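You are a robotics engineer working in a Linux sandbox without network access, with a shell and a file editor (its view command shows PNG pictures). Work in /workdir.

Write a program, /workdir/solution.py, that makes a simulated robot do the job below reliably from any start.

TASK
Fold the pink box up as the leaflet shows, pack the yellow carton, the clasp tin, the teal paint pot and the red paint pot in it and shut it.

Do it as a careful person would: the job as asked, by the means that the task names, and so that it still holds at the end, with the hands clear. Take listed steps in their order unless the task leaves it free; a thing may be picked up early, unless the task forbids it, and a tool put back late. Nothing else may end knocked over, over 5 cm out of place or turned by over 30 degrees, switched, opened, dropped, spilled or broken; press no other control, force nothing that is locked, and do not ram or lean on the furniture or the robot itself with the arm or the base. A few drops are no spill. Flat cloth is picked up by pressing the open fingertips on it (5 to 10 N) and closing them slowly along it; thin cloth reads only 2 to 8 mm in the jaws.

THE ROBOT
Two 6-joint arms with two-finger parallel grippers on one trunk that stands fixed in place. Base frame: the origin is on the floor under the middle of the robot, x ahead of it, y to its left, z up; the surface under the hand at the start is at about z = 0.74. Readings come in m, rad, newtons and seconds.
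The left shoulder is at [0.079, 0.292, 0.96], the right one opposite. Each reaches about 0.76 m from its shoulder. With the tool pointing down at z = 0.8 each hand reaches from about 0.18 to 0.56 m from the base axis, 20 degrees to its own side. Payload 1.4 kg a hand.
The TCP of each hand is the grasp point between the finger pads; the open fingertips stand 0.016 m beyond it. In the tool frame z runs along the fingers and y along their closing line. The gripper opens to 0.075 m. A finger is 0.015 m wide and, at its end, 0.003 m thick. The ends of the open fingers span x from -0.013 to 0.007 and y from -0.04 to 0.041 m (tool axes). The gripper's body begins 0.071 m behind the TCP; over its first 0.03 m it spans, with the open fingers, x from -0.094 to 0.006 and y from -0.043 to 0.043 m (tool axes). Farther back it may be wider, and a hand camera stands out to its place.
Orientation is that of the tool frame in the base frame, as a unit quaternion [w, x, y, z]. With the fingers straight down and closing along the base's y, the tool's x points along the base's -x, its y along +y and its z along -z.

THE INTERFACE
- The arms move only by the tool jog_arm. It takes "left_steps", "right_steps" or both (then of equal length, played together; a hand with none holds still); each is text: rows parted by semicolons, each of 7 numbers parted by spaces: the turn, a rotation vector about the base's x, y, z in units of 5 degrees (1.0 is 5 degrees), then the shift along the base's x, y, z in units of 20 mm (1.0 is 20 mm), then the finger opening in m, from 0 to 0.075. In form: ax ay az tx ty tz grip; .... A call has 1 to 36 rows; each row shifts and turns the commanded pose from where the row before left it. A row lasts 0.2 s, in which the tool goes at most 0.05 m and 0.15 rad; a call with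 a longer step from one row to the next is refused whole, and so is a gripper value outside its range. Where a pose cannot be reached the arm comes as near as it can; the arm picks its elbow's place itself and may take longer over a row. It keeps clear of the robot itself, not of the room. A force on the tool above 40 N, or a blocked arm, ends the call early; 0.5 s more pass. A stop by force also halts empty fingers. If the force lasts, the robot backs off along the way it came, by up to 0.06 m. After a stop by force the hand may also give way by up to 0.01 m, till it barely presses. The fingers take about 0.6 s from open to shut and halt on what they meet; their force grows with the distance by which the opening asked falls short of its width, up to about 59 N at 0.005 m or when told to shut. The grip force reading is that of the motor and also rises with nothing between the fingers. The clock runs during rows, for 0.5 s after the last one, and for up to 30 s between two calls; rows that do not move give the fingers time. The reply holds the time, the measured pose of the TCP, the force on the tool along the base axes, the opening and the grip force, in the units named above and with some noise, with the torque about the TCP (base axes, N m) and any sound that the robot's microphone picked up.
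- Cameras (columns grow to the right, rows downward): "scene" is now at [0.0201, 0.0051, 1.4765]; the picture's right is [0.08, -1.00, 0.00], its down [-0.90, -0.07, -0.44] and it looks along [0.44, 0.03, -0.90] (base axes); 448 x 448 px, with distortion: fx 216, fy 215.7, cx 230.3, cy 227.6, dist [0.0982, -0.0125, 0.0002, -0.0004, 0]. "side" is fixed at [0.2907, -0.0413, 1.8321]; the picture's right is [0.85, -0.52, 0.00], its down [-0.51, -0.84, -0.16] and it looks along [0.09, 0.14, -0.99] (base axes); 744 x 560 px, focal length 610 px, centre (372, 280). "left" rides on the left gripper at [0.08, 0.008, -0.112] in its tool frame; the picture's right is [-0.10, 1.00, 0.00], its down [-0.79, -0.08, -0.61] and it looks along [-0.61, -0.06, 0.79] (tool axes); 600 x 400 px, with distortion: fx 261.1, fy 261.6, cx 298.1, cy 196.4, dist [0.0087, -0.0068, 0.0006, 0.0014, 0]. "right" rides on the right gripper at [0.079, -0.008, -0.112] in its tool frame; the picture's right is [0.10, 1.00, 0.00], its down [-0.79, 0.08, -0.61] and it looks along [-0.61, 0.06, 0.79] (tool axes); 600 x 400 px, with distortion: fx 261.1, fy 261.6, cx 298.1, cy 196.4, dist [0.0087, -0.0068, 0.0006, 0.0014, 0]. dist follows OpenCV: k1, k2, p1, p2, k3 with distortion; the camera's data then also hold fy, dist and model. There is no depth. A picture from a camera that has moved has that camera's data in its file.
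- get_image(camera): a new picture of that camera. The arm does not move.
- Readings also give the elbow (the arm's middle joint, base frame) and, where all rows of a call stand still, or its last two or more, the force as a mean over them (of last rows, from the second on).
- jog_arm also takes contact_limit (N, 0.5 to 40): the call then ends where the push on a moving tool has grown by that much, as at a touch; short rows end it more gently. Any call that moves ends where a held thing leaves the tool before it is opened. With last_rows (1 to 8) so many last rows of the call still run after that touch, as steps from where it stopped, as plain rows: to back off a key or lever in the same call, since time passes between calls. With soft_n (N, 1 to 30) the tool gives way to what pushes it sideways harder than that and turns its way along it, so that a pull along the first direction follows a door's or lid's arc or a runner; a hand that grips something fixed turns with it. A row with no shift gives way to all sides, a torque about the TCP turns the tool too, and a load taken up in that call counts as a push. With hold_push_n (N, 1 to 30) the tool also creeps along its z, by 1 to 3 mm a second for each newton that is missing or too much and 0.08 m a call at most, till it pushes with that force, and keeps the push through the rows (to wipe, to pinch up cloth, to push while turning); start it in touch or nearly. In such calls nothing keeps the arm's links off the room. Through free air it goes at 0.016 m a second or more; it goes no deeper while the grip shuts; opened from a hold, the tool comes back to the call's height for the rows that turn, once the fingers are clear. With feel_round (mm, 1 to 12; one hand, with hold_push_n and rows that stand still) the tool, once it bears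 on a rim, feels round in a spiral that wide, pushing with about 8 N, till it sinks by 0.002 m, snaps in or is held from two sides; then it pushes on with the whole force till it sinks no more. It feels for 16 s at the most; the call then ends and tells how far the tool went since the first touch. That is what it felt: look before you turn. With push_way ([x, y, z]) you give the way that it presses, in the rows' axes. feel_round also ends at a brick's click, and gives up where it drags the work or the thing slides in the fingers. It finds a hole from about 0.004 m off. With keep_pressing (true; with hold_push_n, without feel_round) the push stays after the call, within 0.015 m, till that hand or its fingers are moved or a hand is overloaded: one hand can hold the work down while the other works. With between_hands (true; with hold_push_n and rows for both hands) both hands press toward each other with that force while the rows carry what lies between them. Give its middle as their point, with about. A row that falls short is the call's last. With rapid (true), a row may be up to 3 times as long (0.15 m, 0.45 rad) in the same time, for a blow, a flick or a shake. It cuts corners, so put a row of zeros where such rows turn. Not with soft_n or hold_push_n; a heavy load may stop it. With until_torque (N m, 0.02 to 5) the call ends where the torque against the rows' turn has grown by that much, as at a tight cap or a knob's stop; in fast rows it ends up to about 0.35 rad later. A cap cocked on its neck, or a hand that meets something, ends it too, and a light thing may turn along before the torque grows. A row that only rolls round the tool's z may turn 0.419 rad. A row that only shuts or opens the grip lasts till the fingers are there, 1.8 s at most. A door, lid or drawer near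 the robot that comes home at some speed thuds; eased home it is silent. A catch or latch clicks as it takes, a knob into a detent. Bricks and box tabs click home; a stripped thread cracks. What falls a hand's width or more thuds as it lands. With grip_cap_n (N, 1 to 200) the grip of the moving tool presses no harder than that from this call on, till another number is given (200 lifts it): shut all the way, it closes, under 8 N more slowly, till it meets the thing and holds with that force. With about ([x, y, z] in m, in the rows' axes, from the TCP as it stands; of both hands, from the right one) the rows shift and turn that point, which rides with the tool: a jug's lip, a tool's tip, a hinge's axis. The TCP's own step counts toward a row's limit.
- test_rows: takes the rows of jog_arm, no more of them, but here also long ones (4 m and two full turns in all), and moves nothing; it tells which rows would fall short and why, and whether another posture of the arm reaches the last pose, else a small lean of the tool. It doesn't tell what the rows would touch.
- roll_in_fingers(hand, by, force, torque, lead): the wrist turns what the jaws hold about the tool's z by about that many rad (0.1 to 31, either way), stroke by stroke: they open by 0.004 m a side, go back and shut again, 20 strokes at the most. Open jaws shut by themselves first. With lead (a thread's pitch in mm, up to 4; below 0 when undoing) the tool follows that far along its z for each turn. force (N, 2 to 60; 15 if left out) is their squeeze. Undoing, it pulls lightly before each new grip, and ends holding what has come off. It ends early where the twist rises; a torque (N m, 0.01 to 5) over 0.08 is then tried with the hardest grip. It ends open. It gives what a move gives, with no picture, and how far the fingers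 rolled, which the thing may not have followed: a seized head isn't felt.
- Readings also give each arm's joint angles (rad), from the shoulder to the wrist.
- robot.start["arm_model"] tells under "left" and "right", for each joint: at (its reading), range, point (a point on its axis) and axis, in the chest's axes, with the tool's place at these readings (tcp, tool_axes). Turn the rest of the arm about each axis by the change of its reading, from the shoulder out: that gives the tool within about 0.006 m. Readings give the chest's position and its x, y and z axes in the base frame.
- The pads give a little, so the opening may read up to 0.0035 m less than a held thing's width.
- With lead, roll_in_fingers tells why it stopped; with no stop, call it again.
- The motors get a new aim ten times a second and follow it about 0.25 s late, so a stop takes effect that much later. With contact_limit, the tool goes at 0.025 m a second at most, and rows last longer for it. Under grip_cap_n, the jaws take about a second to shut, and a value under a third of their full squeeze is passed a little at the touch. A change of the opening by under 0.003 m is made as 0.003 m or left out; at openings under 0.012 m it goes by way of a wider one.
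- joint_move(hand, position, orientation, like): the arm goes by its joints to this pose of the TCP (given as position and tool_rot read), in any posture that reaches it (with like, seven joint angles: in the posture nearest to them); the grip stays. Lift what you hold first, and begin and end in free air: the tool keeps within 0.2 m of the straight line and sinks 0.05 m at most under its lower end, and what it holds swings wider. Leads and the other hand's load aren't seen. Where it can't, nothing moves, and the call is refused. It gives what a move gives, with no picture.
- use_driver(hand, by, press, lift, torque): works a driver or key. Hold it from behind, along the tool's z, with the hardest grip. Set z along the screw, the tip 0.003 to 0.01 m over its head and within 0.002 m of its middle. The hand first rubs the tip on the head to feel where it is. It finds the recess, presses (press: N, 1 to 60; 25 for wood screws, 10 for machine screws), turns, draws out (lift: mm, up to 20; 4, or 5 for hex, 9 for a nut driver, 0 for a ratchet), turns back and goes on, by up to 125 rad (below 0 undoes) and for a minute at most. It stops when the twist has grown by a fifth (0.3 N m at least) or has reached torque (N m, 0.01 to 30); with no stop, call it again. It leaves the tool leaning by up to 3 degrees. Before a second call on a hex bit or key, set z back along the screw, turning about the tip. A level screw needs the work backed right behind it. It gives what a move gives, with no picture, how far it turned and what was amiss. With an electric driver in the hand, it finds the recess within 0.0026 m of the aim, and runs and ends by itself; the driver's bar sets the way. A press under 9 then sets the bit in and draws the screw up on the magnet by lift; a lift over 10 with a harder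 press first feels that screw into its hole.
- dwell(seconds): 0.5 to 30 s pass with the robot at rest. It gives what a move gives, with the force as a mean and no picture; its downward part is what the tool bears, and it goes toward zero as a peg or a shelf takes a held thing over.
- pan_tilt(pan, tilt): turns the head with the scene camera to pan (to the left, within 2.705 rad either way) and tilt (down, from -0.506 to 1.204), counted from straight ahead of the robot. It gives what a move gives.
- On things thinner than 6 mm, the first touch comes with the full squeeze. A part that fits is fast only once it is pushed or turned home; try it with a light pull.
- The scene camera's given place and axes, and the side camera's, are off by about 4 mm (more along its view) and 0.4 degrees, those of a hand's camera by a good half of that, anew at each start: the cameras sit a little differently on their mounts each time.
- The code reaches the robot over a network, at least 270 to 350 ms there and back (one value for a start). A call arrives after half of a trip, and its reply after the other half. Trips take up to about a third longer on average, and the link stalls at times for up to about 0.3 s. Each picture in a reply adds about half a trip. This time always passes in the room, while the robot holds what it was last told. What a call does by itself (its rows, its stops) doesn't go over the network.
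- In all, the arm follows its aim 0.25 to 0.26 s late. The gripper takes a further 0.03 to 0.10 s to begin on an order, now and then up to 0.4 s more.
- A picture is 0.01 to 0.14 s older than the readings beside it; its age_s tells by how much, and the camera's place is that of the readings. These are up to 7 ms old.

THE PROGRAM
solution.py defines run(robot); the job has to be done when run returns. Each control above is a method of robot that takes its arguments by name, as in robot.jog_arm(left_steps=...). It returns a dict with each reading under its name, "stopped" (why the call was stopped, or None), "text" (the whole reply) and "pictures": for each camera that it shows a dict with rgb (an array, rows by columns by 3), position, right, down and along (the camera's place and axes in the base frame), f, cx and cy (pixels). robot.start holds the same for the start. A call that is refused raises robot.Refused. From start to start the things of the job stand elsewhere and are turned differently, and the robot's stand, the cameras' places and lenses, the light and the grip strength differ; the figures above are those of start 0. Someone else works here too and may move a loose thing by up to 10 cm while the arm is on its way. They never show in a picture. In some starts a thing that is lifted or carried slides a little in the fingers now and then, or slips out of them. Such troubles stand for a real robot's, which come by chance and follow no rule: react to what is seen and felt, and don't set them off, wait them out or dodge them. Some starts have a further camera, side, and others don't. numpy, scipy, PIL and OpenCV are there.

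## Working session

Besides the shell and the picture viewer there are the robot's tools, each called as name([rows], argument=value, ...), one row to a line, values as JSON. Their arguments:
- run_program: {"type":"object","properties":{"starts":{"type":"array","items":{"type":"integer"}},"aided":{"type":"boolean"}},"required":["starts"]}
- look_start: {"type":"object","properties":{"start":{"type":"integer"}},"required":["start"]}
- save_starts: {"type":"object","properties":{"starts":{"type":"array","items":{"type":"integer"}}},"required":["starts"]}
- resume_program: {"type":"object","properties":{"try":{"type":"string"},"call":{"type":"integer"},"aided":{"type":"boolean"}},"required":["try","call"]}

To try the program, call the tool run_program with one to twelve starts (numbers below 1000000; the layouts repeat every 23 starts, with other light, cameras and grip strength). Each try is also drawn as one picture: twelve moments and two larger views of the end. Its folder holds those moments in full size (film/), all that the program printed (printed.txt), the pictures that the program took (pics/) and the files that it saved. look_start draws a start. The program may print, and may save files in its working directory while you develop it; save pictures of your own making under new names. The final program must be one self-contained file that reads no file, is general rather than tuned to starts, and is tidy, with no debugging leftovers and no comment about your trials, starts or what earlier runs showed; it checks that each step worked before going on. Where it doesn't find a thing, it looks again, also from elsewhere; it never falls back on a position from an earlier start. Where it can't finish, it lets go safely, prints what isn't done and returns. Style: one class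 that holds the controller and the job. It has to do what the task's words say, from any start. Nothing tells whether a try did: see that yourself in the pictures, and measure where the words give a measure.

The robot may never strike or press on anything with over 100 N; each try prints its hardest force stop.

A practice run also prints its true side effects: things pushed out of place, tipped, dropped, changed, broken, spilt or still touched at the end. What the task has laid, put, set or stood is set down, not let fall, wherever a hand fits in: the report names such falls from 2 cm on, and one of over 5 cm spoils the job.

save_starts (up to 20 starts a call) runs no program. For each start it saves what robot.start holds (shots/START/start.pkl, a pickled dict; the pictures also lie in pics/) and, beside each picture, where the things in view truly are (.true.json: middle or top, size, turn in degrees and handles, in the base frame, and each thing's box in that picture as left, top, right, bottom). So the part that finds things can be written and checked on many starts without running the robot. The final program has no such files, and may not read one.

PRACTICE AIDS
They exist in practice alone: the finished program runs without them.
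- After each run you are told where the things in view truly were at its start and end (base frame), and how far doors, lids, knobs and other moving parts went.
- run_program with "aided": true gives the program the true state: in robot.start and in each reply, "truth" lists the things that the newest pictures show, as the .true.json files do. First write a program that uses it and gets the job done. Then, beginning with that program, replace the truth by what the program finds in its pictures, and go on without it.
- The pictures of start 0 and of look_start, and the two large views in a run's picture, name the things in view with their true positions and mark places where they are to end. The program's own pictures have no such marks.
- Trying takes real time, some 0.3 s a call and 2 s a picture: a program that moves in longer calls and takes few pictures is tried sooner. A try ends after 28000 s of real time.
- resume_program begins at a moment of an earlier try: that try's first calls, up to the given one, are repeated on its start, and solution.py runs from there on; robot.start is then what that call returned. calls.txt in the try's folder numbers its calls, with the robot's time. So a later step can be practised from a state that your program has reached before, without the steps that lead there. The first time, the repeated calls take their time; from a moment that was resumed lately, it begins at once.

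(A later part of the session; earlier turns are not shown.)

```bash
cd /workdir; ls; wc -l src/*.py; cat show.sh; grep -n "LOOK\|MARK\|>>\|note\|TROUBLE" runs/065_start74/log.txt | cut -c1-220 | head -80
```

```text
__pycache__
build.py
dev.py
devlib.py
dry.py
dry2.py
dry3.py
ed.py
fit0.py
fitbody.py
inbox.py
lat.py
lib.py
mont.py
old
pics
runs
shots
show.sh
solution.py
src
start0
states
stiff.py
stub.py
t0.py
t1.py
t2.py
t_bias.py
t_bias2.py
t_cal.py
t_cal2.py
t_col.py
t_ears.py
t_fp.py
t_front.py
t_grasp.py
t_hov.py
t_hov2.py
t_layouts.py
t_map.py
t_match.py
t_scene.py
v
  143 src/00_head.py
  242 src/10_arm.py
  372 src/20_see.py
  456 src/30_fold.py
  330 src/40_things.py
   84 src/50_job.py
 1627 total
show () 
{ 
    awk -v a=$2 -v b=$3 '{ if (match($0,/^#[0-9]+/)) n=substr($0,2,RLENGTH-1)+0; if (n>=a && n<=b) print }' runs/$1/log.txt | sed 's/<fold_front//; s/<attempt//; s/  */ /g' | cut -c1-190
}
24:== MARK survey call 44 t97  | 464 82 1 y-109 t0
26:   note seen red paint pot [487.  268.5   0. ] 0.8 3.64 T [483. 265. 140.]
28:   note seen red paint pot [486.5 268.5   0. ] 0.81 0.5 T [483. 265. 140.]
40:   note seen yellow carton [ 502.5 -146.5   83. ] 0.79 4.03 T [ 500. -147.  -98.]
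44:   note seen yellow carton [ 503.5 -146.5   83. ] 0.78 1.0 T [ 500. -147.  -98.]
59:   note seen clasp tin [ 612.5 -164.5    0. ] 0.74 4.12 T [ 609. -164. -147.]
61:   note seen clasp tin [ 613. -166.    0.] 0.73 1.58 T [ 609. -164. -147.]
73:== MARK clear_the_way call 93 t174  | 464 82 1 y-109 t0
81:   LOOK #101 share 0.86 [397.1  56.  -98.9] err [ 6.1  2.  -0.9] 
89:   LOOK #109 share 0.84 [379.1  45.8 -91.1] err [ 6.1  2.8 -0.1] 
90:== MARK lay_blank call 110 t212  | 373 43 2 y-91 t0
110:   LOOK #130 share 0.80 [377.6  46.8 -91.3] err [ 5.6  2.8 -0.3] LS 26/21 RS 18/14
137:   LOOK #157 share 0.88 [377.7  47.5 -91.1] err [ 5.7  3.5 -1.1] LS 74/72 RS 81/83
138:== MARK fold_sides call 158 t322 LS=72 RS=83 LFE=-2 RFE=-13 LBE=-2 RBE=-13 | 372 44 1 y-90 t0
189:   LOOK #209 share 0.87 [376.9  46.4 -90.7] err [ 4.9  1.4 -0.7] RFE 81/81 RBE 81/79 LFE 78/79 LBE 81/82
190:== MARK fold_ears call 210 t418 LS=69 RS=79 LFE=79 RFE=81 LBE=82 RBE=79 | 372 45 1 y-90 t0
198:   LOOK #218 share 0.79 [414.2  38.4 -45. ] err [4.2 1.4 0. ] 
213:   >> #233 stopped in row 2 (right hand): the held thing left the tool; the commanded pose is now the measured one
214:   >> #234 stopped in row 1 (right hand): the held thing left the tool; the commanded pose is now the measured one
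218:   >> #236 stopped in row 1 (right hand): the held thing left the tool; the commanded pose is now the measured one
222:   >> #239 stopped in row 1 (right hand): the held thing left the tool; the commanded pose is now the measured one
251:   TROUBLE #266 Stuck('the tabs of the inner wall did not snap in') ['attempt', 'fold_front']
266:   LOOK #281 share 0.46 [418.8  40.7 -45.3] err [ 4.8  0.7 -0.3] 
310:   TROUBLE #324 Stuck('the tabs of the inner wall did not snap in') ['attempt', 'fold_front']
326:   LOOK #340 share 0.49 [414.2  36.4 -45.5] err [ 4.2  1.4 -0.5] 
371:   TROUBLE #384 Stuck('the tabs of the inner wall did not snap in') ['attempt', 'fold_front']
```

```bash
cd /workdir; cat src/00_head.py
```

```text
"""Folds the pink mailer box, packs the four things of the kit into it and shuts it.

Lengths are in mm, angles of the card in degrees, joint angles in rad. The world frame is the
robot's base frame lifted to the table top. The box has a frame of its own in the middle of its
floor: u runs across it, v towards the lid.
"""
import itertools
import re
from collections import namedtuple
from contextlib import suppress
from functools import partial

import cv2
import numpy as np
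from scipy import ndimage
from scipy.optimize import least_squares
from scipy.spatial.transform import Rotation

EX, EY, EZ = np.eye(3)
ORIGIN = 740.0 * EZ
SIDE = {"left": 1, "right": -1}
OTHER = {"left": "right", "right": "left"}

# The arms.
JOINT_RANGE = np.array([[-2.58, 2.58], [-1.536, 2.059], [0.035, 3.054],
                        [-1.536, 1.536], [0.035, 3.107], [-2.059, 2.059]])
JOINT_STIFFNESS = 1e3 * np.array([320, 350, 350, 17, 16.5, 10])
JOINT_FRICTION = 1e-3 * np.array([0.7, 1.5, 1.5, 4.5, 4.5, 5.0])
UPPER_ARM, FOREARM, WRIST, ELBOW_KINK = 264.0, 252.24, 74.0, 0.24017
WRIST_TO_TCP = np.array([44.0, 0.0, 166.3])
FINGER_END = 16.0
# What a hand is to do: where its TCP is to be, its tool axes, its opening and the force that it is to exert.
Aim = namedtuple("Aim", "tcp axes grip force")
# A jog row, with the aim, the commanded pose and the joints' last directions that it leaves, and the aims to come.
Row = namedtuple("Row", "text aim pose heading rest")
# Spread of an arm's errors: joint zeros, place of the shoulder, place and turn of its camera.
ARM_SPREAD = np.array([.015, .015, .015, .07, .04, .04, 25, 10, 10, 2, 2, 2, .005, .005, .005])

# Corners of a gripper from the middle of its fingertips: x, y outside the finger, z (tool axes).
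GRIPPER = np.array([(7, 3, 0), (-13, 3, 0), (6, 12, -28), (-40, 12, -28), (6, 33, -62), (-94, 33, -80),
                    (6, 38, -114), (-94, 38, -120), (82, -10, -128), (105, -10, -146)])
TRUNK_FRONT, TRUNK_TOP, SHOULDER_RADIUS = 157.0, 124.0, 75.0

# The things to pack: the hand that takes each, its size, the sums of log red, green and blue by which it
# stands out from the table, how far its shape alone counts from near, its place and heading in the box,
# and how far beside that place it comes down. The lid's wings need the room along the side walls.
Thing = namedtuple("Thing", "hand length width height tints shape slot beside")
THINGS = {
    "yellow carton": Thing("right", 85, 48, 26, [(3, 3, -3)], 0.6, (27, 20, 0), 0),
    "clasp tin": Thing("right", 50, 50, 22, [(3, 3, 3)], 1.0, (-41, 20, 0), -6),
    "teal paint pot": Thing("left", 34, 34, 32, [(-4, 4, 0), (-4, -2, 6)], 0.5, (-32, -29, -90), 0),
    "red paint pot": Thing("left", 34, 34, 32, [(4, -4, 0), (6, 10, -16)], 0.5, (32, -29, -90), 0),
}
PACKING_PITCHES = (16, 24, 32)
ALL_PITCHES = (-24, -16, -8, 0, 8, 16, 24, 32, 41, 50)

# The map of the table, and how far out the trunk hides the table from the head.
CELL, MAP_LOW, MAP_HIGH, HIDDEN = 4.0, (150, -620), (860, 620), 200.0

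# The blank: each panel with its parent, a point of its crease, the way out from it, its corners.
CARD = 2.5
Panel = namedtuple("Panel", "parent crease out corners")


def across(near_width, near, far_width, far):
    """Corners of a panel that lies across the middle line of the blank."""
    return [(-near_width, near), (near_width, near), (far_width, far), (-far_width, far)]


PANELS = {
    "floor": Panel(None, (0, 0), (0, 1), across(86.5, -71.5, 86.5, 71.5)),
    "front wall": Panel("floor", (0, -71.5), (0, -1), across(87.5, -71.5, 87.5, -116.6)),
    "wall top": Panel("front wall", (0, -116.6), (0, -1), across(84, -116.6, 84, -123.4)),
    "inner wall": Panel("wall top", (0, -123.4), (0, -1), across(84, -123.4, 81.5, -167)),
    "back wall": Panel("floor", (0, 71.5), (0, 1), across(87.5, 71.5, 87.5, 116.6)),
    "lid": Panel("back wall", (0, 116.6), (0, 1), across(82, 116.6, 82, 250)),
    "flap": Panel("lid", (0, 250), (0, 1), across(77, 250, 66, 288)),
}
for _name, _parent, _crease, _out, _corners in [
        ("side", "floor", (86.5, 0), (1, 0), [(86.5, -68.2), (132, -68.2), (132, 68.2), (86.5, 68.2)]),
        ("front ear", "{} side", (110, -68.2), (0, -1),
         [(89.5, -68.2), (130, -68.2), (130, -106), (120, -127), (89.5, -127)]),
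        ("back ear", "{} side", (110, 68.2), (0, 1),
         [(89.5, 68.2), (130, 68.2), (130, 101), (120, 121.5), (89.5, 121.5)]),
        ("wing", "lid", (82, 183), (1, 0),
         [(82, 123.5), (94, 127.5), (104, 138), (119.5, 165), (119.5, 229), (82, 244.4)]),
        ("tab", "inner wall", (48, -167), (0, -1), [(31, -167), (64.5, -167), (64, -170), (31.5, -170)])]:
    for _hand, _side in SIDE.items():
        _flip = np.array([-_side, 1])
        PANELS[f"{_hand} {_name}"] = Panel(_parent.format(_hand), _crease * _flip, _out * _flip, _corners * _flip)

SIDES_UP = {f"{hand} {name}": angle for hand in SIDE for name, angle in (("side", 90), ("front ear", 90), ("back ear", 81))}
TRAY = {**SIDES_UP, "front wall": 90, "wall top": 81, "inner wall": 99}
SHUT, AJAR = {"back wall": 88, "lid": 93, "flap": 86}, {"back wall": 45, "lid": 42, "flap": 55}

# Where the box stands for each part of the work (x, y from the lane, turn), how far it is folded when
# it gets there, and the room that the hands need beside it (from and to in u, from and to in v).
Station = namedtuple("Station", "place folds room")
STATIONS = {
    "sides": Station((372, 0, -90), {}, (-215, 215, -5, 90)),
    "front": Station((414, 0, -45), SIDES_UP, (-60, 25, -250, 0)),
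    "wings": Station((350, 0, -90), TRAY, (-220, 220, 180, 270)),
    "lid": Station((400, 60, -180), TRAY, (-80, 5, 0, 390)),
}
PIVOT = 60.0
# Points near the blank's rim by which it is drawn over the table.
HOLDS = [(0, -140), (0, 266)] + [(side * u, v) for side in (1, -1) for u, v in
                                 ((108, -95), (108, 0), (108, 92), (98, 195), (55, -140), (45, 266), (50, 0), (50, 150))]


class Stuck(Exception):
    """The job cannot go on."""


def turn(vector):
    """Rotation matrix of a rotation vector."""
    return cv2.Rodrigues(np.asarray(vector, float))[0]


def turn_of(matrix):
    """Rotation vector of a rotation matrix."""
    return Rotation.from_matrix(matrix).as_rotvec()


def about(axis, degrees):
    return turn(np.asarray(axis) * np.radians(degrees))


def unit(vectors):
    return vectors / np.maximum(np.linalg.norm(vectors, axis=-1, keepdims=True), 1e-9)


def flat(point, z=0.0):
    """The point over or under the given one at height z."""
    return np.array([point[0], point[1], z], float)


def polar(degrees):
    return np.array([np.cos(np.radians(degrees)), np.sin(np.radians(degrees))])


def wrap(degrees, period=360):
    return (degrees + period / 2) % period - period / 2
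```

```bash
cd /workdir; cat src/30_fold.py
```

```text
    # ------------------------------------------------------------------ working on the card

    def press(self, spots, force, others=None):
        """Sets each hand's shut fingertips on its point, with its tool axes, and bears down.

        Hands in `others` go to their aims meanwhile.
        """
        goals = {hand: self.tip_at(point + 10 * EZ, axes) for hand, (point, axes) in spots.items()}
        self.travel({**goals, **(others or {})})
        self.settle(*goals, *(others or {}), within=1.5)
        self.move({hand: [self.tip_at(point, axes), self.tip_at(point, axes), self.tip_at(point, axes, force=-force * EZ)]
                   for hand, (point, axes) in spots.items()}, speed=40)

    def let_go(self, *hands, rise=60.0):
        self.move({hand: [self.shifted(hand, 0 * EZ), self.shifted(hand, 8 * EZ), self.shifted(hand, rise * EZ)]
                   for hand in hands})

    def release(self, hand, grip):
        """Opens the fingers and rises from what they held."""
        self.go(hand, self.shifted(hand, 0 * EZ))
        self.go(hand, self.shifted(hand, 0 * EZ, grip=grip), grip_cap_n=200)
        self.go(hand, self.shifted(hand, 70 * EZ))

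    def pitch_for(self, point):
        """How far forward a hand has to point to work at a place."""
        return float(np.clip((point[0] - 440) / 4, 0, 35))

    @staticmethod
    def pivot(place):
        """The middle of the flat blank."""
        return flat(place) + about(EZ, place[2]) @ EY * PIVOT

    def on_stroke(self, start, end, part):
        """The blank's place part of the way from one place to another."""
        yaw = start[2] + part * wrap(end[2] - start[2])
        return flat((1 - part) * self.pivot(start) + part * self.pivot(end) - self.pivot((0, 0, yaw)), yaw)

    def next_stroke(self, place):
        """Where one stroke takes the blank: first to its station, and only there round."""
        goal = self.stations()[0]
        swing = wrap(goal[2] - place[2])
        most = 15 if np.linalg.norm(self.pivot(goal) - self.pivot(place)) > 30 else 48
        yaw = place[2] + np.clip(swing, -most, most)
        return flat(self.pivot(goal) - self.pivot((0, 0, yaw)), yaw)

    def slide(self, goal):
        """One stroke that draws the flat blank to a place, with a fingertip of each hand on it.

        The fingertips stand as far apart as they can, or they would slip instead of turning it,
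        and they are steep enough for their pads to bear on the card.
        """
        parts = np.linspace(0, 1, 11)
        places = [self.on_stroke(self.place, goal, part) for part in parts]
        tracks = [np.array([flat(place, CARD) + about(EZ, place[2]) @ flat(hold) for place in places]) for hold in HOLDS]

        def stance(hand, track):
            return self.stance(hand, EY, 12 * SIDE[hand], min(33, 10 + self.pitch_for(track.max(0))))

        def usable(hand, track):
            aims = [self.tip_at(point, stance(hand, track)) for point in track[::5]]
            return track[:, 0].min() > 325 and all(
                self.slack(hand, aim) > 0.15 and self.clearance(aim) > 4 for aim in aims)

        def drawing(hand, track):
            heading = unit(np.gradient(track, axis=0))
            return [self.tip_at(point, stance(hand, track), force=12 * (0.55 * way - EZ)) for point, way in zip(track, heading)]

        pairs = itertools.product(*([track for track in tracks if usable(hand, track)] for hand in SIDE))
        pairs = [pair for pair in pairs if (pair[0] - pair[1])[:, 1].min() > 100]
        if not pairs:
            raise Stuck("the hands cannot reach the blank")
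        pair = dict(zip(SIDE, max(pairs, key=lambda pair: (
            min(np.linalg.norm(pair[0][0] - pair[1][0]), 300) - np.max(pair, initial=500) / 3))))
        self.press({hand: (track[0], stance(hand, track)) for hand, track in pair.items()}, 12)
        self.move({hand: drawing(hand, track) for hand, track in pair.items()}, speed=60)
        self.let_go(*SIDE)
        self.place = goal

    def lay_blank(self):
        """Brings the flat blank to its station, with the lid away from the robot."""
        for _ in range(10):
            off = self.place - self.stations()[0]
            if -6 < off[0] < 18 and abs(off[1]) < 16 and abs(wrap(off[2])) < 6:
                return
            self.slide(self.next_stroke(self.place))
            self.look(0, 20)
        raise Stuck("the blank could not be laid straight")

    def crease(self, name):
        """Middle of the crease of a panel whose parent lies flat, and the way out from it."""
        panel = PANELS[name]
        return self.spot(*panel.crease, CARD / 2), self.way(*panel.out)

    def on_arc(self, name, radius, angle):
        """The point of a panel's underside at a distance from its crease, and the way it folds there."""
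        middle, out = self.crease(name)
        cos, sin = polar(angle)
        normal = EZ * cos - out * sin
        return middle + radius * (out * cos + EZ * sin) - CARD / 2 * normal, normal

    def start_side(self, hand, raised):
        """Starts a side's crease: one hand holds the side down, the other lifts the card by its far edge.

        An edge that lies flat is held by friction alone, so it is first lifted just a little. After
        that it stays off the table (it is `raised`), and the finger gets under it.
        """
        middle, out = self.crease(hand + " side")
        lifter, span = OTHER[hand], 218.5

        def lifting(angle, back=0.0, push=0.0, down=0.0, tilt=4.0):
            cos, sin = polar(angle)
            along = EZ * sin - out * cos
            return self.tip_at(middle + (span + back) * along - 0.5 * EZ, self.stance(lifter, -out, tilt),
                               75, -out, -push * along - down * EZ)

        def carrying(angle):
            under = np.interp(angle, (5, 45), (0, 14)) + np.interp(angle, (0, 10), (2, 11 if raised else 4))
            return lifting(angle, -under, np.interp(angle, (5, 25), (5, 2)), tilt=np.interp(angle, (0, 15), (12, 30)))

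        ready = lifting(0, 6)._replace(tcp=lifting(0, 6).tcp + 8 * EZ)
        self.press({hand: (middle + 13 * out + CARD / 2 * EZ, self.stance(hand, out, 15))}, 28, {lifter: ready})
        for _ in range(0 if raised else 4):
            self.go(lifter, lifting(0, 6), lifting(0, 6, 0, 8), lifting(0, 2, 4, 8), lifting(0, 0, 8, 8),
                    lifting(0, 0, 11.5, 8), lifting(0, 0, 10.5, 4),
                    *(lifting(angle, 0, 10.5) for angle in (0.5, 1, 3, 7, 12, 17, 22)), speed=28)
            held = np.linalg.norm(self.tip(lifter, -out) - middle) > span - 15
            self.go(lifter, *(lifting(angle, 0, 7) for angle in (16, 10, 6, 3) if held),
                    lifting(3 if held else 20, 12), ready, speed=100)
            if held:
                break
        self.go(lifter, lifting(0, 6, tilt=10), lifting(0, 6, 0, 5, 10), lifting(0, 2, 4, 5, 10), lifting(0, 0, 7, 4, 10),
                *map(carrying, (1, 3, 6, 10, 15)), speed=50)
        self.go(lifter, *map(carrying, np.linspace(20, 50, 7)), speed=80)
        self.go(lifter, *map(carrying, np.linspace(45, 14, 6)), speed=150)
        self.move({hand: [self.shifted(hand, 0 * EZ), self.shifted(hand, 30 * EZ)],
                   lifter: [*(lifting(angle, -5, 1, tilt=30) for angle in (10, 6, 3)), lifting(2, 14, tilt=30)]}, speed=100)

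    def hold_floor(self, hand, force):
        """Holds the box down by its floor, off its middle on the hand's own side."""
        side = SIDE[hand]
        self.press({hand: (self.spot(-32 * side, 0, CARD), self.stance(hand, self.way(-side, 0), 18))}, force)

    def raise_side(self, hand):
        """Folds a started side well past upright with a finger from underneath, so that it springs back to it."""
        name, goal = hand + " side", 151
        (middle, out), rest = self.crease(name), self.folds[name]

        def pushing(radius, angle, push=0.0):
            point, normal = self.on_arc(name, radius, angle)
            return self.tip_at(flat(point, max(point[2], 3)), self.stance(hand, out, 42), 30, out, push * normal)

        self.park(hand)
        self.hold_floor(OTHER[hand], 20)
        if rest < 30:
            start = pushing(55.5, 0)
            self.travel({hand: start._replace(tcp=start.tcp + 5 * EZ)})
            self.settle(hand, within=1.5)
            self.go(hand, start, pushing(36.5, 0)._replace(force=-2 * out - EZ), speed=30)
            self.go(hand, *(pushing(35.5, angle, 3.2) for angle in range(10, 71, 10)), speed=40)
            self.go(hand, pushing(37.5, 45), pushing(43.5, 20), pushing(49.5, 10), speed=60)
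            rest = 30
        else:
            self.travel({hand: pushing(55.5, max(rest - 50, 10))})
        self.go(hand, pushing(31, max(rest - 40, 10)),
                *(pushing(33, angle, np.interp(angle, (90, 140), (4.5, 8))) for angle in np.arange(goal, rest - 5, -12)[::-1]),
                speed=40)
        offset = self.tip(hand, out) - middle
        if np.degrees(np.arctan2(offset[2], offset @ out)) < goal - 5:
            self.settle(hand)
        self.go(hand, *(pushing(35, angle) for angle in np.arange(goal - 15, 69, -15)), speed=60)
        self.let_go(*SIDE)
        self.folds[name] = 81

    def fold_sides(self):
        sides = [hand + " side" for hand in SIDE]
        for attempt in range(4):
            for hand in SIDE:
                if self.folds[hand + " side"] < 8:
                    self.start_side(hand, raised=self.folds[OTHER[hand] + " side"] >= 8)
                    self.folds[hand + " side"] = 15
            self.let_go(*SIDE)
            self.look(0, 0, *sides)
            if min(self.folds[name] for name in sides) >= 8:
                break
        else:
            raise Stuck("the side walls could not be lifted off the table")
        self.repeat("the side walls", {hand + " side": (72, partial(self.raise_side, hand)) for hand in SIDE})

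    def repeat(self, what, steps, v=0.0):
        """Does the step for each panel, and again for those that are then seen short of their least angle."""
        for _ in range(4):
            short = [name for name, (least, _) in steps.items() if self.folds[name] < least]
            if not short:
                return
            for name in short:
                steps[name][1]()
            self.look(0, v, *steps)
        if any(self.folds[name] < least for name, (least, _) in steps.items()):
            raise Stuck(f"{what} would not stay folded")

    def fold_ear(self, hand, end):
        """Sweeps an ear round with one finger and pinches it against its side wall.

        The fingertip starts low and far out on the ear, or the side wall would lean in and jam it.
        """
        side, holder = SIDE[hand], OTHER[hand]
        inward = self.way(side, 0)

        def finger(a, b, tilt, pitch, roll, grip, push=(0, 0), z=24):
            axes = about(EZ, side * roll) @ self.stance(hand, -inward, tilt, pitch)
            point = self.spot(side * (a - 86.5), (68.2 + b) * (1 if end == "back" else -1), z)
            return self.tip_at(point, axes, grip, inward, self.way(side * push[0], push[1]))

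        if end == "front":
            sweep = [finger(-28, 52, 25, 0, 0, 0), finger(-8, 52, 25, 0, 10, 0), finger(16, 48, 25, 0, 40, 0, (1, 0)),
                     finger(36, 34, 20, 3, 45, 20, (0.5, 1)), finger(44, 14, 5, 10, 15, 64, (0, 1.5), 26),
                     finger(36, -6, 0, 10, 0, 58, (-0.5, 1.5), 26), finger(26, -14, 0, 10, 0, 36, (-1, 1))]
            pinch = finger(17, -16, 0, 10, 0, 21)
        else:
            sweep = [finger(-28, 42, 30, 0, 0, 0), finger(-6, 42, 30, 0, 0, 0), finger(16, 40, 30, 0, 0, 0, (1, 0)),
                     finger(32, 26, 25, 0, 0, 20, (0.5, -1)), finger(37, 4, 8, 0, 0, 60, (0, -1.5)),
                     finger(32, -16, 0, 0, 0, 54, (-0.5, -1.5)), finger(26, -25, 0, 0, 0, 36, (-1, -1))]
            pinch = finger(17, -27, 0, 0, 0, 21)
        if not self.aim[holder].force.any():
            self.park(hand)
            self.hold_floor(holder, 15)
        self.travel({hand: sweep[0]}, over=85)
        self.settle(hand, within=1.5)
        for aim in sweep[1:]:
            self.go(hand, aim, speed=60)
        self.go(hand, pinch, pinch, pinch, speed=30)
        back = [aim._replace(force=np.zeros(3)) for aim in sweep[:3:-1]]
        self.go(hand, *back, back[-1]._replace(tcp=back[-1].tcp + 45 * EZ), speed=80)
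        self.folds[f"{hand} {end} ear"] = 80

    def fold_ears(self):
        self.repeat("the ears", {f"{hand} {end} ear": (66, partial(self.fold_ear, hand, end))
                                 for hand in ("right", "left") for end in ("front", "back")})

    def grasp_side(self, hand, pitch=0.0):
        """Takes the side wall on the hand's own side between the fingers."""
        side = SIDE[hand]
        self.park(OTHER[hand])
        for _ in range(3):
            aim = self.tip_at(self.spot(-86.5 * side, 20, 14), self.stance(hand, self.way(side, 0), 0, pitch), 44)
            self.travel({hand: aim})
            self.settle(hand, within=1.5)
            self.go(hand, aim._replace(grip=0), grip_cap_n=30)
            if np.linalg.norm(self.true_pose(hand)[0] - aim.tcp) < 8:
                return
            self.release(hand, 44)
            self.look(0, 0)
        raise Stuck("the side wall could not be taken")

    def carry(self, hand, goal):
        """Draws the box that the hand holds over the table to another place."""
        aim, change = self.shifted(hand, 0 * EZ), goal - self.place
        change[2] = wrap(change[2])
        aims = []
        for part in np.linspace(0.1, 1, 10):
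            swing = about(EZ, part * change[2])
            aims.append(aim._replace(tcp=flat(self.place + part * change) + swing @ (aim.tcp - flat(self.place)),
                                     axes=swing @ aim.axes))
        self.go(hand, *aims, speed=80)
        self.settle(hand, within=1.5)
        self.place = self.place + change

    def at_front(self, hand, v, z, tilt, grip=0.0, force=(0, 0)):
        """The aim of the hand that works the front wall, by its finger on the lid's side."""
        back = self.way(0, 1)
        upright = np.column_stack([self.way(-SIDE[hand], 0), SIDE[hand] * back, -EZ])
        axes = about(self.way(1, 0), tilt) @ about(back, -15 * SIDE[hand]) @ upright
        point = self.spot(-SIDE[hand] * np.interp(v, (-150, -60), (22, 38)), v, z)
        return self.tip_at(point, axes, grip, back, self.way(0, *force))

    def roll_front(self, hand):
        """Raises the front wall and rolls the inner wall over the ears.

        The other hand holds a side wall. It lifts the box first, so that a finger gets under the edge.
        """
        holder = OTHER[hand]
        hold, finger = self.shifted(holder, 0 * EZ), partial(self.at_front, hand)

        def raising(angle):
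            cos, sin = polar(angle)
            radius = np.interp(angle, (5, 25, 80), (92, 84, 79))
            return finger(-74 - radius * cos, 1 + radius * sin, np.interp(angle, (5, 40), (30, 38)),
                          np.interp(angle, (40, 80), (0, 34)), (2.5, 1.5 * cos))

        self.travel({hand: finger(-179, 12, 30)})
        self.settle(hand, within=1.5)
        self.go(holder, hold._replace(tcp=hold.tcp + 55 * EZ), speed=60)
        self.go(hand, finger(-176, 8, 30), finger(-165, 8, 30, 0, (2, 0)), speed=30)
        self.move({hand: [raising(angle) for angle in np.linspace(7, 22, 9)],
                   holder: [hold._replace(tcp=hold.tcp + rise * EZ) for rise in np.linspace(48, 0, 8)]
                   + [hold._replace(force=-15 * EZ)]}, speed=60)
        for angle in 35, 50, 65, 80, 92:
            self.go(hand, raising(angle), speed=60)
        for step in [(-54, 81, 38, 38, (4, -2)), (-38, 70, 38, 44, (4, -4)), (-32, 52, 33, 50, (4, -6)),
                     (-35, 32, 20, 41, (4, -9)), (-42, 16, 6, 30, (4, -10)), (-43, 6, 0, 28, (3, -6)),
                     (-43, 6, 0, 28, (3, 0))]:
            self.go(hand, finger(*step), speed=50)

    def latch(self, hand):
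        """Pinches the inner wall home over the floor and slides down it, which drags its tabs into their slots."""
        finger, self.clicks = partial(self.at_front, hand), 0
        self.go(hand, finger(-50, 10, 0, 20, (2, 0)), speed=40)
        for squeeze, force in (10, 24), (12, 28), (14, 30), (14, 32):
            self.go(hand, finger(-57, 12, 0, 16), finger(-57, 20, 0, 16), speed=40, grip_cap_n=200)
            for cap in 45, squeeze:
                self.go(hand, finger(-61, 20, 0), grip_cap_n=cap)
            self.go(hand, finger(-61, 18, 0, 0, (0, -force / 2)), finger(-61, 10, 0, 0, (0, -force)), speed=10)
            self.go(hand, finger(-61, 9, 0))
            if self.clicks >= 2:
                break
        self.go(hand, finger(-38, 12, 0, 56), grip_cap_n=200)
        self.go(hand, finger(-38, 62, 0, 56))
        self.let_go(hand)

    def fold_front(self):
        """Makes the double front wall, whose two tabs are heard to snap in."""
        self.grasp_side("left")
        self.carry("left", self.stations()[1])
        self.folds["left side"] = 90
        self.glance("right", 20, -40)
        self.roll_front("right")
        self.latch("right")
        self.release("left", 44)
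        if self.clicks < 2:
            raise Stuck("the tabs of the inner wall did not snap in")
        self.folds.update(TRAY)

    def tip_tray(self, hand, angle):
        """Tips the held tray over its back edge, so that the table starts the back wall's crease."""
        hold, edge = self.shifted(hand, 0 * EZ), self.spot(0, 71.5)

        def tipped(by):
            swing = about(self.way(1, 0), -by)
            return hold._replace(tcp=edge + swing @ (hold.tcp - edge), axes=swing @ hold.axes, force=-by / 12 * EZ)

        self.go(hand, hold, grip_cap_n=200)
        self.go(hand, *map(tipped, np.linspace(0, angle, 7)), tipped(angle), speed=40)
        self.go(hand, *map(tipped, np.linspace(angle, 0, 7)), speed=60)
        self.folds["back wall"] = 14

    def on_panel(self, name, u, v, folds):
        """A point in the middle of a panel's card and its inward normal, when the box is folded this far."""
        axes, shift = (part[list(PANELS).index(name)] for part in self.frames(self.place, {**self.folds, **folds}))
        return shift + axes @ (u, v, 0), axes[:, 2]

    def fold_lid_part(self, hand, name, goal, held_at):
        """Folds a wing or the flap: a finger goes under the hovering lid, which the other hand then holds down."""
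        holder, (middle, out) = OTHER[hand], self.crease(name)
        axes, hover = self.stance(hand, out, 42, self.pitch_for(middle)), self.folds["back wall"]
        holding = self.stance(holder, -out, 20, 10 + self.pitch_for(middle))

        def pushing(angle, push=0.0, radius=None):
            point, normal = self.on_arc(name, radius or np.interp(angle, (90, 135), (27, 31)), angle)
            return self.tip_at(flat(point, max(point[2], 7)), axes, np.interp(angle, (20, 70), (70, 26)), out, push * normal)

        def pressing(wall, force=0.0):
            point, normal = self.on_panel("lid", held_at, 185, {"back wall": wall, "lid": 0})
            return self.tip_at(point + CARD / 2 * normal, holding, force=-force * EZ)

        self.park(*SIDE)
        self.travel({hand: pushing(0, radius=66), holder: pressing(hover + 10)})
        self.settle(hand, holder, within=1.5)
        self.go(hand, pushing(0, radius=29), speed=80)
        self.go(holder, *map(pressing, np.linspace(hover, 0, 4)), pressing(0, 22), speed=40)
        for angle in range(15, goal + 1, 15):
            self.go(hand, pushing(angle, max(5.5, 2 + angle / 25) * (angle > self.folds[name])), speed=30)
            if angle in (45, 90, 120):
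                self.settle(hand, within=4)
        if goal == 180:
            self.go(hand, *[pushing(goal, 18)] * 12)
        self.go(hand, *(pushing(angle, radius=30) for angle in np.arange(goal - 15, goal / 2 - 25, -15)), speed=60)
        self.go(holder, pressing(0), pressing(hover / 2), pressing(hover + 5), speed=80)
        self.let_go(*SIDE)
        self.folds[name] = goal / 2

    def fold_wings(self):
        """Starts the back wall, so that the lid hovers, and folds the lid's wings upright."""
        self.grasp_side("left")
        self.tip_tray("left", 48)
        self.carry("left", self.stations()[2])
        self.release("left", 44)
        self.look(0, 40, "back wall")
        for hand, side in SIDE.items():
            self.repeat("a wing", {hand + " wing": (82, partial(self.fold_lid_part, hand, hand + " wing", 180, -12 * side))}, 110)

    def fold_flap(self):
        """Turns the box sideways and folds the lid's flap half way, where it stays springy."""
        self.grasp_side("left", 20)
        self.carry("left", self.stations()[3])
        self.release("left", 44)
        self.look(0, 100, "back wall")
        self.repeat("the flap", {"flap": (35, partial(self.fold_lid_part, "right", "flap", 105, 0))}, 190)

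    def swing_lid(self, hand):
        """Swings the lid over while the other hand steadies the tray, till the jaws straddle its back corner."""
        holder, back = OTHER[hand], self.way(0, 1)

        def pushing(wall, lid, along, force=1.5, lean=42.0, grip=0.0):
            point, normal = self.on_panel("lid", 0, 116.6 + along, {"back wall": wall, "lid": lid})
            point = point - (CARD / 2 + 1) * normal
            return self.tip_at(flat(point, max(point[2], 10)), self.stance(hand, back, lean, 12), grip, -back, force * normal)

        self.park(*SIDE)
        self.press({holder: (self.spot(0, -66, 48), self.stance(holder, -back, 55, 10))}, 10, {hand: pushing(0, 0, 175, 0)})
        self.go(hand, pushing(0, 0, 128, 0), pushing(22, 3, 126), pushing(36, 7, 124), pushing(55, 11, 122),
                pushing(72, 11, 120), pushing(90, 11, 118), pushing(90, 30, 112), pushing(90, 45, 100, 2, 35),
                pushing(90, 56, 84, 2, 25), pushing(90, 63, 66, 2, 18), speed=80)
        self.go(hand, pushing(90, 63, 60, 2, 18, 75), pushing(90, 64, 57, 2, 32, 75), self.straddling(hand, 25), speed=60)
        if self.error(hand) > 8.5:
            raise Stuck("the jaws did not get round the back of the box")
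        self.settle(hand, within=2)
        self.go(holder, self.shifted(holder, 0 * EZ), self.shifted(holder, self.way(0, -34, 14)),
                self.shifted(holder, self.way(0, -50, 40)), speed=60)

    def straddling(self, hand, gape, push=0.0, down=3.0):
        """The aim with one finger high on the back wall and the other on the lid, which gapes by this angle."""
        back = self.way(0, 1)
        return self.tip_at(self.spot(0, 72, 32), self.stance(hand, back, 12 + 0.95 * gape, 12), 75, back, -push * back - down * EZ)

    def tuck_flap(self, hand):
        """Bends the springy flap in behind the front wall, while the other hand backs the box and holds the lid."""
        backer, back, rest = OTHER[hand], self.way(0, 1), self.folds["flap"]
        axes = self.stance(hand, -back, 48, 10)

        def guiding(gape, angle):
            point, normal = self.on_panel("flap", 0, 272, {"back wall": 90, "lid": 90 - gape, "flap": angle})
            push = np.clip(0.17 * (angle - rest), 0, 8)
            return self.tip_at(point - (CARD / 2 - 0.27 * push) * normal, axes, 30, -back, push * normal)

        def both(*steps, speed):
            aims = [guiding(*step) for step in steps]
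            self.move({hand: aims, backer: [self.straddling(backer, min(25, gape + 2), 0.6 * aim.force @ back)
                                            for (gape, _), aim in zip(steps, aims)]}, speed=speed)

        ready = guiding(33, rest)
        self.go(hand, ready._replace(tcp=ready.tcp - 35 * back), ready, speed=80)
        self.settle(hand, within=1.5)
        both((27, rest + 2), (24, 64), (23, 78), speed=40)
        both((22, 95), (21, 111), speed=40)
        self.settle(hand, backer, within=2)
        both((17, 111), (14, 107), (11.5, 102), speed=25)
        self.settle(hand, within=2.5)
        self.move({backer: [self.straddling(backer, 8, 3, 8), self.straddling(backer, 3, 0, 8)],
                   hand: [self.shifted(hand, self.way(0, -10, 2)), self.shifted(hand, self.way(0, -35, 14))]}, speed=20)
        if self.error(backer) > 8:
            raise Stuck("something keeps the lid from coming down")
        self.press({hand: (self.spot(0, -45, 47.6), self.stance(hand, -back, 30, 10))}, 8)
        self.go(backer, self.shifted(backer, self.way(0, 8, 4)), self.shifted(backer, self.way(0, 20, 60)))
        self.let_go(hand)
        self.folds.update(SHUT)
```

```bash
cd /workdir; . ./show.sh; show 065_start74 210 282
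```

```text
#211 t422 travel<park<grasp_side r tip [ 327.9 -116.9 266.4] err [0. 0.4 1.4] F [0 2 2] w0 | 372 45 1 y-90 t0
#212 t425 travel<grasp_side l tip [-85.9 20.1 12.6] err [ 0.6 0. -1.4] F [-1 -4 2] w44 | 372 45 1 y-90 t0
#213 t426 settle<grasp_side l tip [-86.7 19.6 13.2] err [-0.2 -0.4 -0.8] F [0 0 2] w44 | 372 45 1 y-90 t0
#214 t429 grasp_side l tip [-85.9 18.5 13.9] err [ 0.5 -1.3 -0.1] F [-2 -2 0] w2 LS=89 | 371 43 2 y-91 t0
#215 t432 carry l tip [-66.3 -9.1 13.7] err [ 2.3 1.7 -0.3] F [1 5 1] w2 | 412 35 1 y-45 t0
#216 t433 settle<carry l tip [-67.8 -11.7 13.6] err [ 1. -0.8 -0.4] F [-1 -2 -1] w2 | 411 36 2 y-45 t0
#217 t437 travel<glance r tip [ 3.3 -45.7 144.2] err [-0.2 -1.6 1.9] F [-2 -7 -2] w0 | 410 37 2 y-45 t0
 LOOK #218 share 0.79 [414.2 38.4 -45. ] err [4.2 1.4 0. ] 
#219 t443 travel<roll_front r tip [ 21.1 -179.1 14.6] err [-1. -0.1 2.6] F [0 0 3] w0 | 409 37 2 y-45 t0
#220 t444 settle<roll_front r tip [ 22.2 -179.5 11.1] err [ 0.3 -0.4 -0.9] F [-1 1 3] w0 | 409 37 2 y-45 t0
#221 t446 roll_front l tip [-90.3 20.4 68.4] err [-2.4 -0.6 -0.6] F [ 1 1 -2] w2 LS=74 | 405 40 32 y-45 t16
#222 t448 roll_front r tip [ 23.8 -163.4 7.5] err [ 1.8 1.6 -0.5] F [-1 -3 -2] w0 FW=2 | 408 45 31 y-44 t16
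#223 t451 roll_front r tip [ 24.7 -152.2 32.1] err [ 2.5 0.8 -0.8] F [ 1 -2 -5] w0 l tip [-94.6 24.1 11.7] err [-6.4 2.7 -2.3] F [ 1 2 16] w2 LS=90 FW=15 WT=11 IW=10 | 410 44 1 y-44 t0
#224 t452 roll_front r tip [ 24.8 -143.1 45.1] err [ 1.3 -0.8 -3.4] F [ 1 -4 -6] w0 FW=21 WT=15 IW=13 | 410 44 1 y-44 t0
#225 t453 roll_front r tip [ 27. -130.7 59.3] err [ 0.8 -0.8 -1.6] F [-1 -3 -4] w8 LFE=86 FW=35 WT=17 IW=11 | 410 44 1 y-44 t0
#226 t455 roll_front r tip [ 28.8 -113.8 68.7] err [-0.5 2.4 1.3] F [-2 -5 -1] w21 LFE=88 FW=55 WT=15 IW=9 | 410 44 1 y-44 t0
#227 t456 roll_front r tip [ 32.1 -97.7 69.3] err [-0.7 3.2 0.8] F [-2 -4 2] w33 RFE=85 FW=71 WT=13 | 410 44 1 y-44 t0
#228 t458 roll_front r tip [ 35.2 -81.4 71.3] err [-0.6 3. 1.6] F [ 0 -5 1] w33 RFE=88 FW=83 IW=7 | 410 44 1 y-44 t0
#229 t459 roll_front r tip [ 38.4 -65.5 69.7] err [0.5 3.4 0.3] F [-2 -7 2] w38 LFE=90 RFE=93 FW=91 WT=17 IW=10 | 410 44 1 y-44 t0
#230 t460 roll_front r tip [ 38.9 -52.5 57.2] err [1. 2.6 0.5] F [-1 -5 5] w44 RFE=97 WT=39 IW=14 | 411 44 1 y-44 t0
#231 t462 roll_front r tip [ 38.4 -47.1 41.7] err [0.5 5.5 3. ] F [-1 -5 7] w50 RS=84 WT=62 IW=16 | 411 44 1 y-44 t0
#232 t463 roll_front r tip [ 39.5 -48. 23.3] err [ 1.5 6. -1.8] F [-1 -5 7] w41 RS=91 RFE=93 WT=98 | 411 45 1 y-43 t0
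 >> #233 stopped in row 2 (right hand): the held thing left the tool; the commanded pose is now the measured one
 >> #234 stopped in row 1 (right hand): the held thing left the tool; the commanded pose is now the measured one
#235 t468 move l tip [-93.7 25.3 11.8] err [-5.5 3.9 -2.2] F [ 1 0 13] w2 r tip [ 39.5 -50.6 10.3] err [ 1.4 6. -4.2] F [ 0 -4 0] w30 LS=91 RFE=90 IW=52 | 411 45 2 y-43 t0
#235 t468 move l tip [-93.7 25.3 11.8] err [-5.5 3.9 -2.2] F [ 1 0 13] w2 r tip [ 39.5 -50.6 10.3] err [ 1.4 6. -4.2] F [ 0 -4 0] w30 | 411 45 2 y-43 t0
#235 t468 roll_front r tip [ 39.5 -50.6 10.3] err [ 1.4 6. -4.2] F [ 0 -4 0] w30 | 411 45 2 y-43 t0
 >> #236 stopped in row 1 (right hand): the held thing left the tool; the commanded pose is now the measured one
#237 t470 move l tip [-93.5 24. 11.6] err [-5.4 2.6 -2.5] F [-1 1 15] w2 r tip [ 39.4 -52.3 5.7] err [ 1.3 4.6 -0.3] F [ 0 -7 5] w27 IW=58 | 411 45 1 y-43 t0
#237 t470 roll_front r tip [ 39.4 -52.3 5.7] err [ 1.3 4.6 -0.3] F [ 0 -7 5] w27 | 411 45 1 y-43 t0
#238 t472 roll_front r tip [ 39.4 -51.7 6.7] err [1.3 5. 0.7] F [1 5 3] w27 | 411 45 1 y-43 t0
 >> #239 stopped in row 1 (right hand): the held thing left the tool; the commanded pose is now the measured one
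#240 t474 move l tip [-93.7 24.5 11.3] err [-5.6 3.1 -2.7] F [-3 2 16] w2 r tip [ 39.4 -56.9 9.1] err [ 1.3 3. -0.9] F [ 2 1 -4] w18 RS=88 FW=89 WT=80 IW=88 | 411 45 2 y-43 t0
#240 t474 latch r tip [ 39.4 -56.9 9.1] err [ 1.3 3. -0.9] F [ 2 1 -4] w18 | 411 45 2 y-43 t0
#241 t476 latch r tip [ 37.8 -62.7 17.7] err [-0.2 2.1 -2.3] F [ 1 6 -8] w17 WT=77 IW=92 | 408 44 7 y-45 t3
#242 t477 latch r tip [ 36.8 -64.8 18.5] err [-1. -3.6 -1.5] F [ 2 3 -2] w8 WT=70 IW=110 BW=2 | 409 44 7 y-45 t3
#243 t479 latch r tip [ 36.8 -65. 18.5] err [-1. -3.7 -1.5] F [ 2 2 -4] w8 | 409 44 7 y-45 t3
#244 t481 latch r tip [ 38. -67.4 5.8] err [ 0.2 -6.1 -4.2] F [ 1 -3 21] w8 FW=90 | 408 43 1 y-45 t0
#245 t482 latch r tip [ 37.2 -65.8 8.7] err [-0.6 -4.6 -0.3] F [ 1 -1 0] w8 | 408 43 1 y-45 t0
#246 t483 latch r tip [ 37.5 -64.6 19.9] err [-0.5 0.4 -0.1] F [ 2 4 -2] w15 IW=108 | 408 43 1 y-45 t0
#247 t485 latch r tip [ 36.7 -65.8 20.7] err [-1.1 -4.5 0.7] F [-1 -8 1] w8 IW=110 | 408 43 1 y-45 t0
#248 t486 latch r tip [ 36.7 -65.6 20.8] err [-1.1 -4.4 0.8] F [ 0 -6 2] w8 | 408 43 1 y-45 t0
#249 t488 latch r tip [ 36.6 -71.7 11.5] err [ -1.1 -10.2 1.4] F [ 1 -1 34] w8 | 408 43 1 y-45 t0
#250 t489 latch r tip [ 37.4 -66.6 18.7] err [-0.3 -5.3 9.6] F [ 0 -2 19] w8 | 408 43 1 y-45 t0
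#251 t490 latch r tip [ 37.4 -63.5 19.3] err [-0.6 1.4 -0.7] F [ 1 5 -4] w16 WT=74 IW=95 | 408 43 3 y-45 t1
#252 t492 latch r tip [ 36.6 -65.5 20.1] err [-1.1 -4.3 0.1] F [1 4 0] w8 WT=69 IW=111 | 408 43 4 y-45 t1
#253 t493 latch r tip [ 36.7 -65.4 20.1] err [-1. -4.2 0.1] F [ 0 -4 0] w8 | 408 43 4 y-45 t1
#254 t495 latch r tip [ 37.7 -71.6 7.3] err [ -0.1 -10. -2.8] F [ 0 -4 31] w8 | 408 43 1 y-45 t0
#255 t496 latch r tip [ 36.9 -66.2 14.7] err [-0.8 -4.9 5.7] F [ 0 -6 13] w8 | 408 43 1 y-45 t0
#256 t497 latch r tip [ 37.3 -63.2 18.1] err [-0.6 1.6 -1.9] F [ 2 6 -3] w16 WT=74 IW=96 | 408 43 3 y-45 t1
#257 t499 latch r tip [ 36.9 -64.9 18.5] err [-0.9 -3.7 -1.5] F [1 2 0] w8 WT=70 IW=110 | 409 43 3 y-45 t1
#258 t500 latch r tip [ 36.9 -64.9 18.5] err [-0.9 -3.7 -1.5] F [1 2 0] w8 | 409 43 3 y-45 t1
#259 t502 latch r tip [ 37.6 -71.5 6.3] err [-0.2 -9.8 -3.7] F [ 0 -3 31] w8 | 409 43 1 y-45 t0
#260 t503 latch r tip [ 37.2 -65.8 13.8] err [-0.6 -4.5 4.8] F [-1 -7 13] w8 | 409 43 1 y-45 t0
#261 t504 latch r tip [ 39.1 -62.3 11.3] err [ 1.1 3.5 -0.7] F [ 1 7 -1] w56 FW=86 WT=66 IW=75 | 409 43 1 y-45 t0
#262 t506 latch r tip [ 37.1 -66.6 60.1] err [-0.8 -0.6 -1.9] F [-1 -3 -1] w56 RS=87 LFE=88 RFE=85 FW=53 WT=54 IW=63 | 408 43 1 y-45 t0
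#263 t508 let_go<latch r tip [ 37.5 -65.7 122.4] err [-0.4 0.3 0.4] F [ 0 -3 -2] w56 | 408 43 1 y-45 t0
#264 t509 release l tip [-92.4 22.8 12.7] err [-4.4 1.5 -1.3] F [1 2 3] w2 | 408 43 1 y-45 t0
#265 t510 release l tip [-89. 22.1 12.7] err [-1.3 1. -1.3] F [2 1 0] w44 LS=83 RS=84 LFE=85 RFE=83 IW=61 | 408 43 1 y-45 t0
#266 t511 release l tip [-91.4 21.1 83.8] err [-3.5 0. -0.2] F [ 6 2 -1] w44 | 408 43 1 y-45 t0
 TROUBLE #266 Stuck('the tabs of the inner wall did not snap in') ['attempt', 'fold_front']
#267 t512 release<withdraw l tip [-91.3 21.2 83.9] err [0. 0.1 0.2] F [2 1 0] w44 | 408 43 1 y-45 t0
#268 t514 release<withdraw l tip [-91.3 21.3 84. ] err [0. 0.2 0.3] F [4 1 0] w64 | 408 43 1 y-45 t0
#269 t515 release<withdraw l tip [-90.5 19.8 153.3] err [ 0.8 -1.2 -0.4] F [-1 0 -2] w64 | 408 43 1 y-45 t0
#270 t516 release<withdraw r tip [ 37.4 -64.7 123.5] err [0. 0. 0.1] F [0 0 0] w56 | 408 43 1 y-45 t0
#271 t518 release<withdraw r tip [ 36.9 -64.9 123.5] err [-0.4 -0.3 0.1] F [1 4 0] w74 | 408 43 1 y-45 t0
#272 t519 release<withdraw r tip [ 36.5 -68.2 192.7] err [-0.8 -3.5 -0.8] F [ 1 -1 -2] w74 | 408 43 1 y-45 t0
#273 t521 travel<park<withdraw l tip [-281.9 58.4 265.2] err [ 1. -0.4 0.3] F [2 0 2] w64 | 408 43 1 y-45 t0
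#274 t526 travel<park<withdraw r tip [ 111.8 -338.4 265.7] err [-1. -0.9 0.8] F [2 2 2] w74 | 408 43 1 y-45 t0
#275 t530 travel<grasp_side l tip [-82.4 18.2 13.6] err [ 3.9 -1.7 -0.4] F [1 0 2] w44 | 408 43 1 y-45 t0
#276 t531 settle<grasp_side l tip [-86.6 19.3 13.5] err [-0. -0.7 -0.5] F [ 4 2 -2] w44 | 408 43 1 y-45 t0
#277 t534 grasp_side l tip [-86.3 19.8 13.7] err [ 0.2 -0.2 -0.3] F [4 1 1] w2 LS=90 LFE=87 WT=52 | 414 38 1 y-45 t0
#278 t537 carry l tip [-87.4 21.9 13.6] err [ 0.3 0.9 -0.4] F [ 0 -1 0] w2 | 414 40 2 y-45 t0
#279 t541 travel<glance r tip [ 1.7 -46.1 143.1] err [-1.9 -2. 0.7] F [ 0 -3 1] w0 | 414 40 2 y-45 t0
#280 t542 travel<glance r tip [ 3.7 -44.8 142.8] err [ 0.1 -0.5 0.4] F [-1 -7 -1] w0 | 414 40 2 y-45 t0
 LOOK #281 share 0.46 [418.8 40.7 -45.3] err [ 4.8 0.7 -0.3] 
#282 t548 travel<roll_front r tip [ 22. -178.9 11.4] err [-0.1 0. -0.6] F [0 0 3] w0 | 414 40 2 y-45 t0
```

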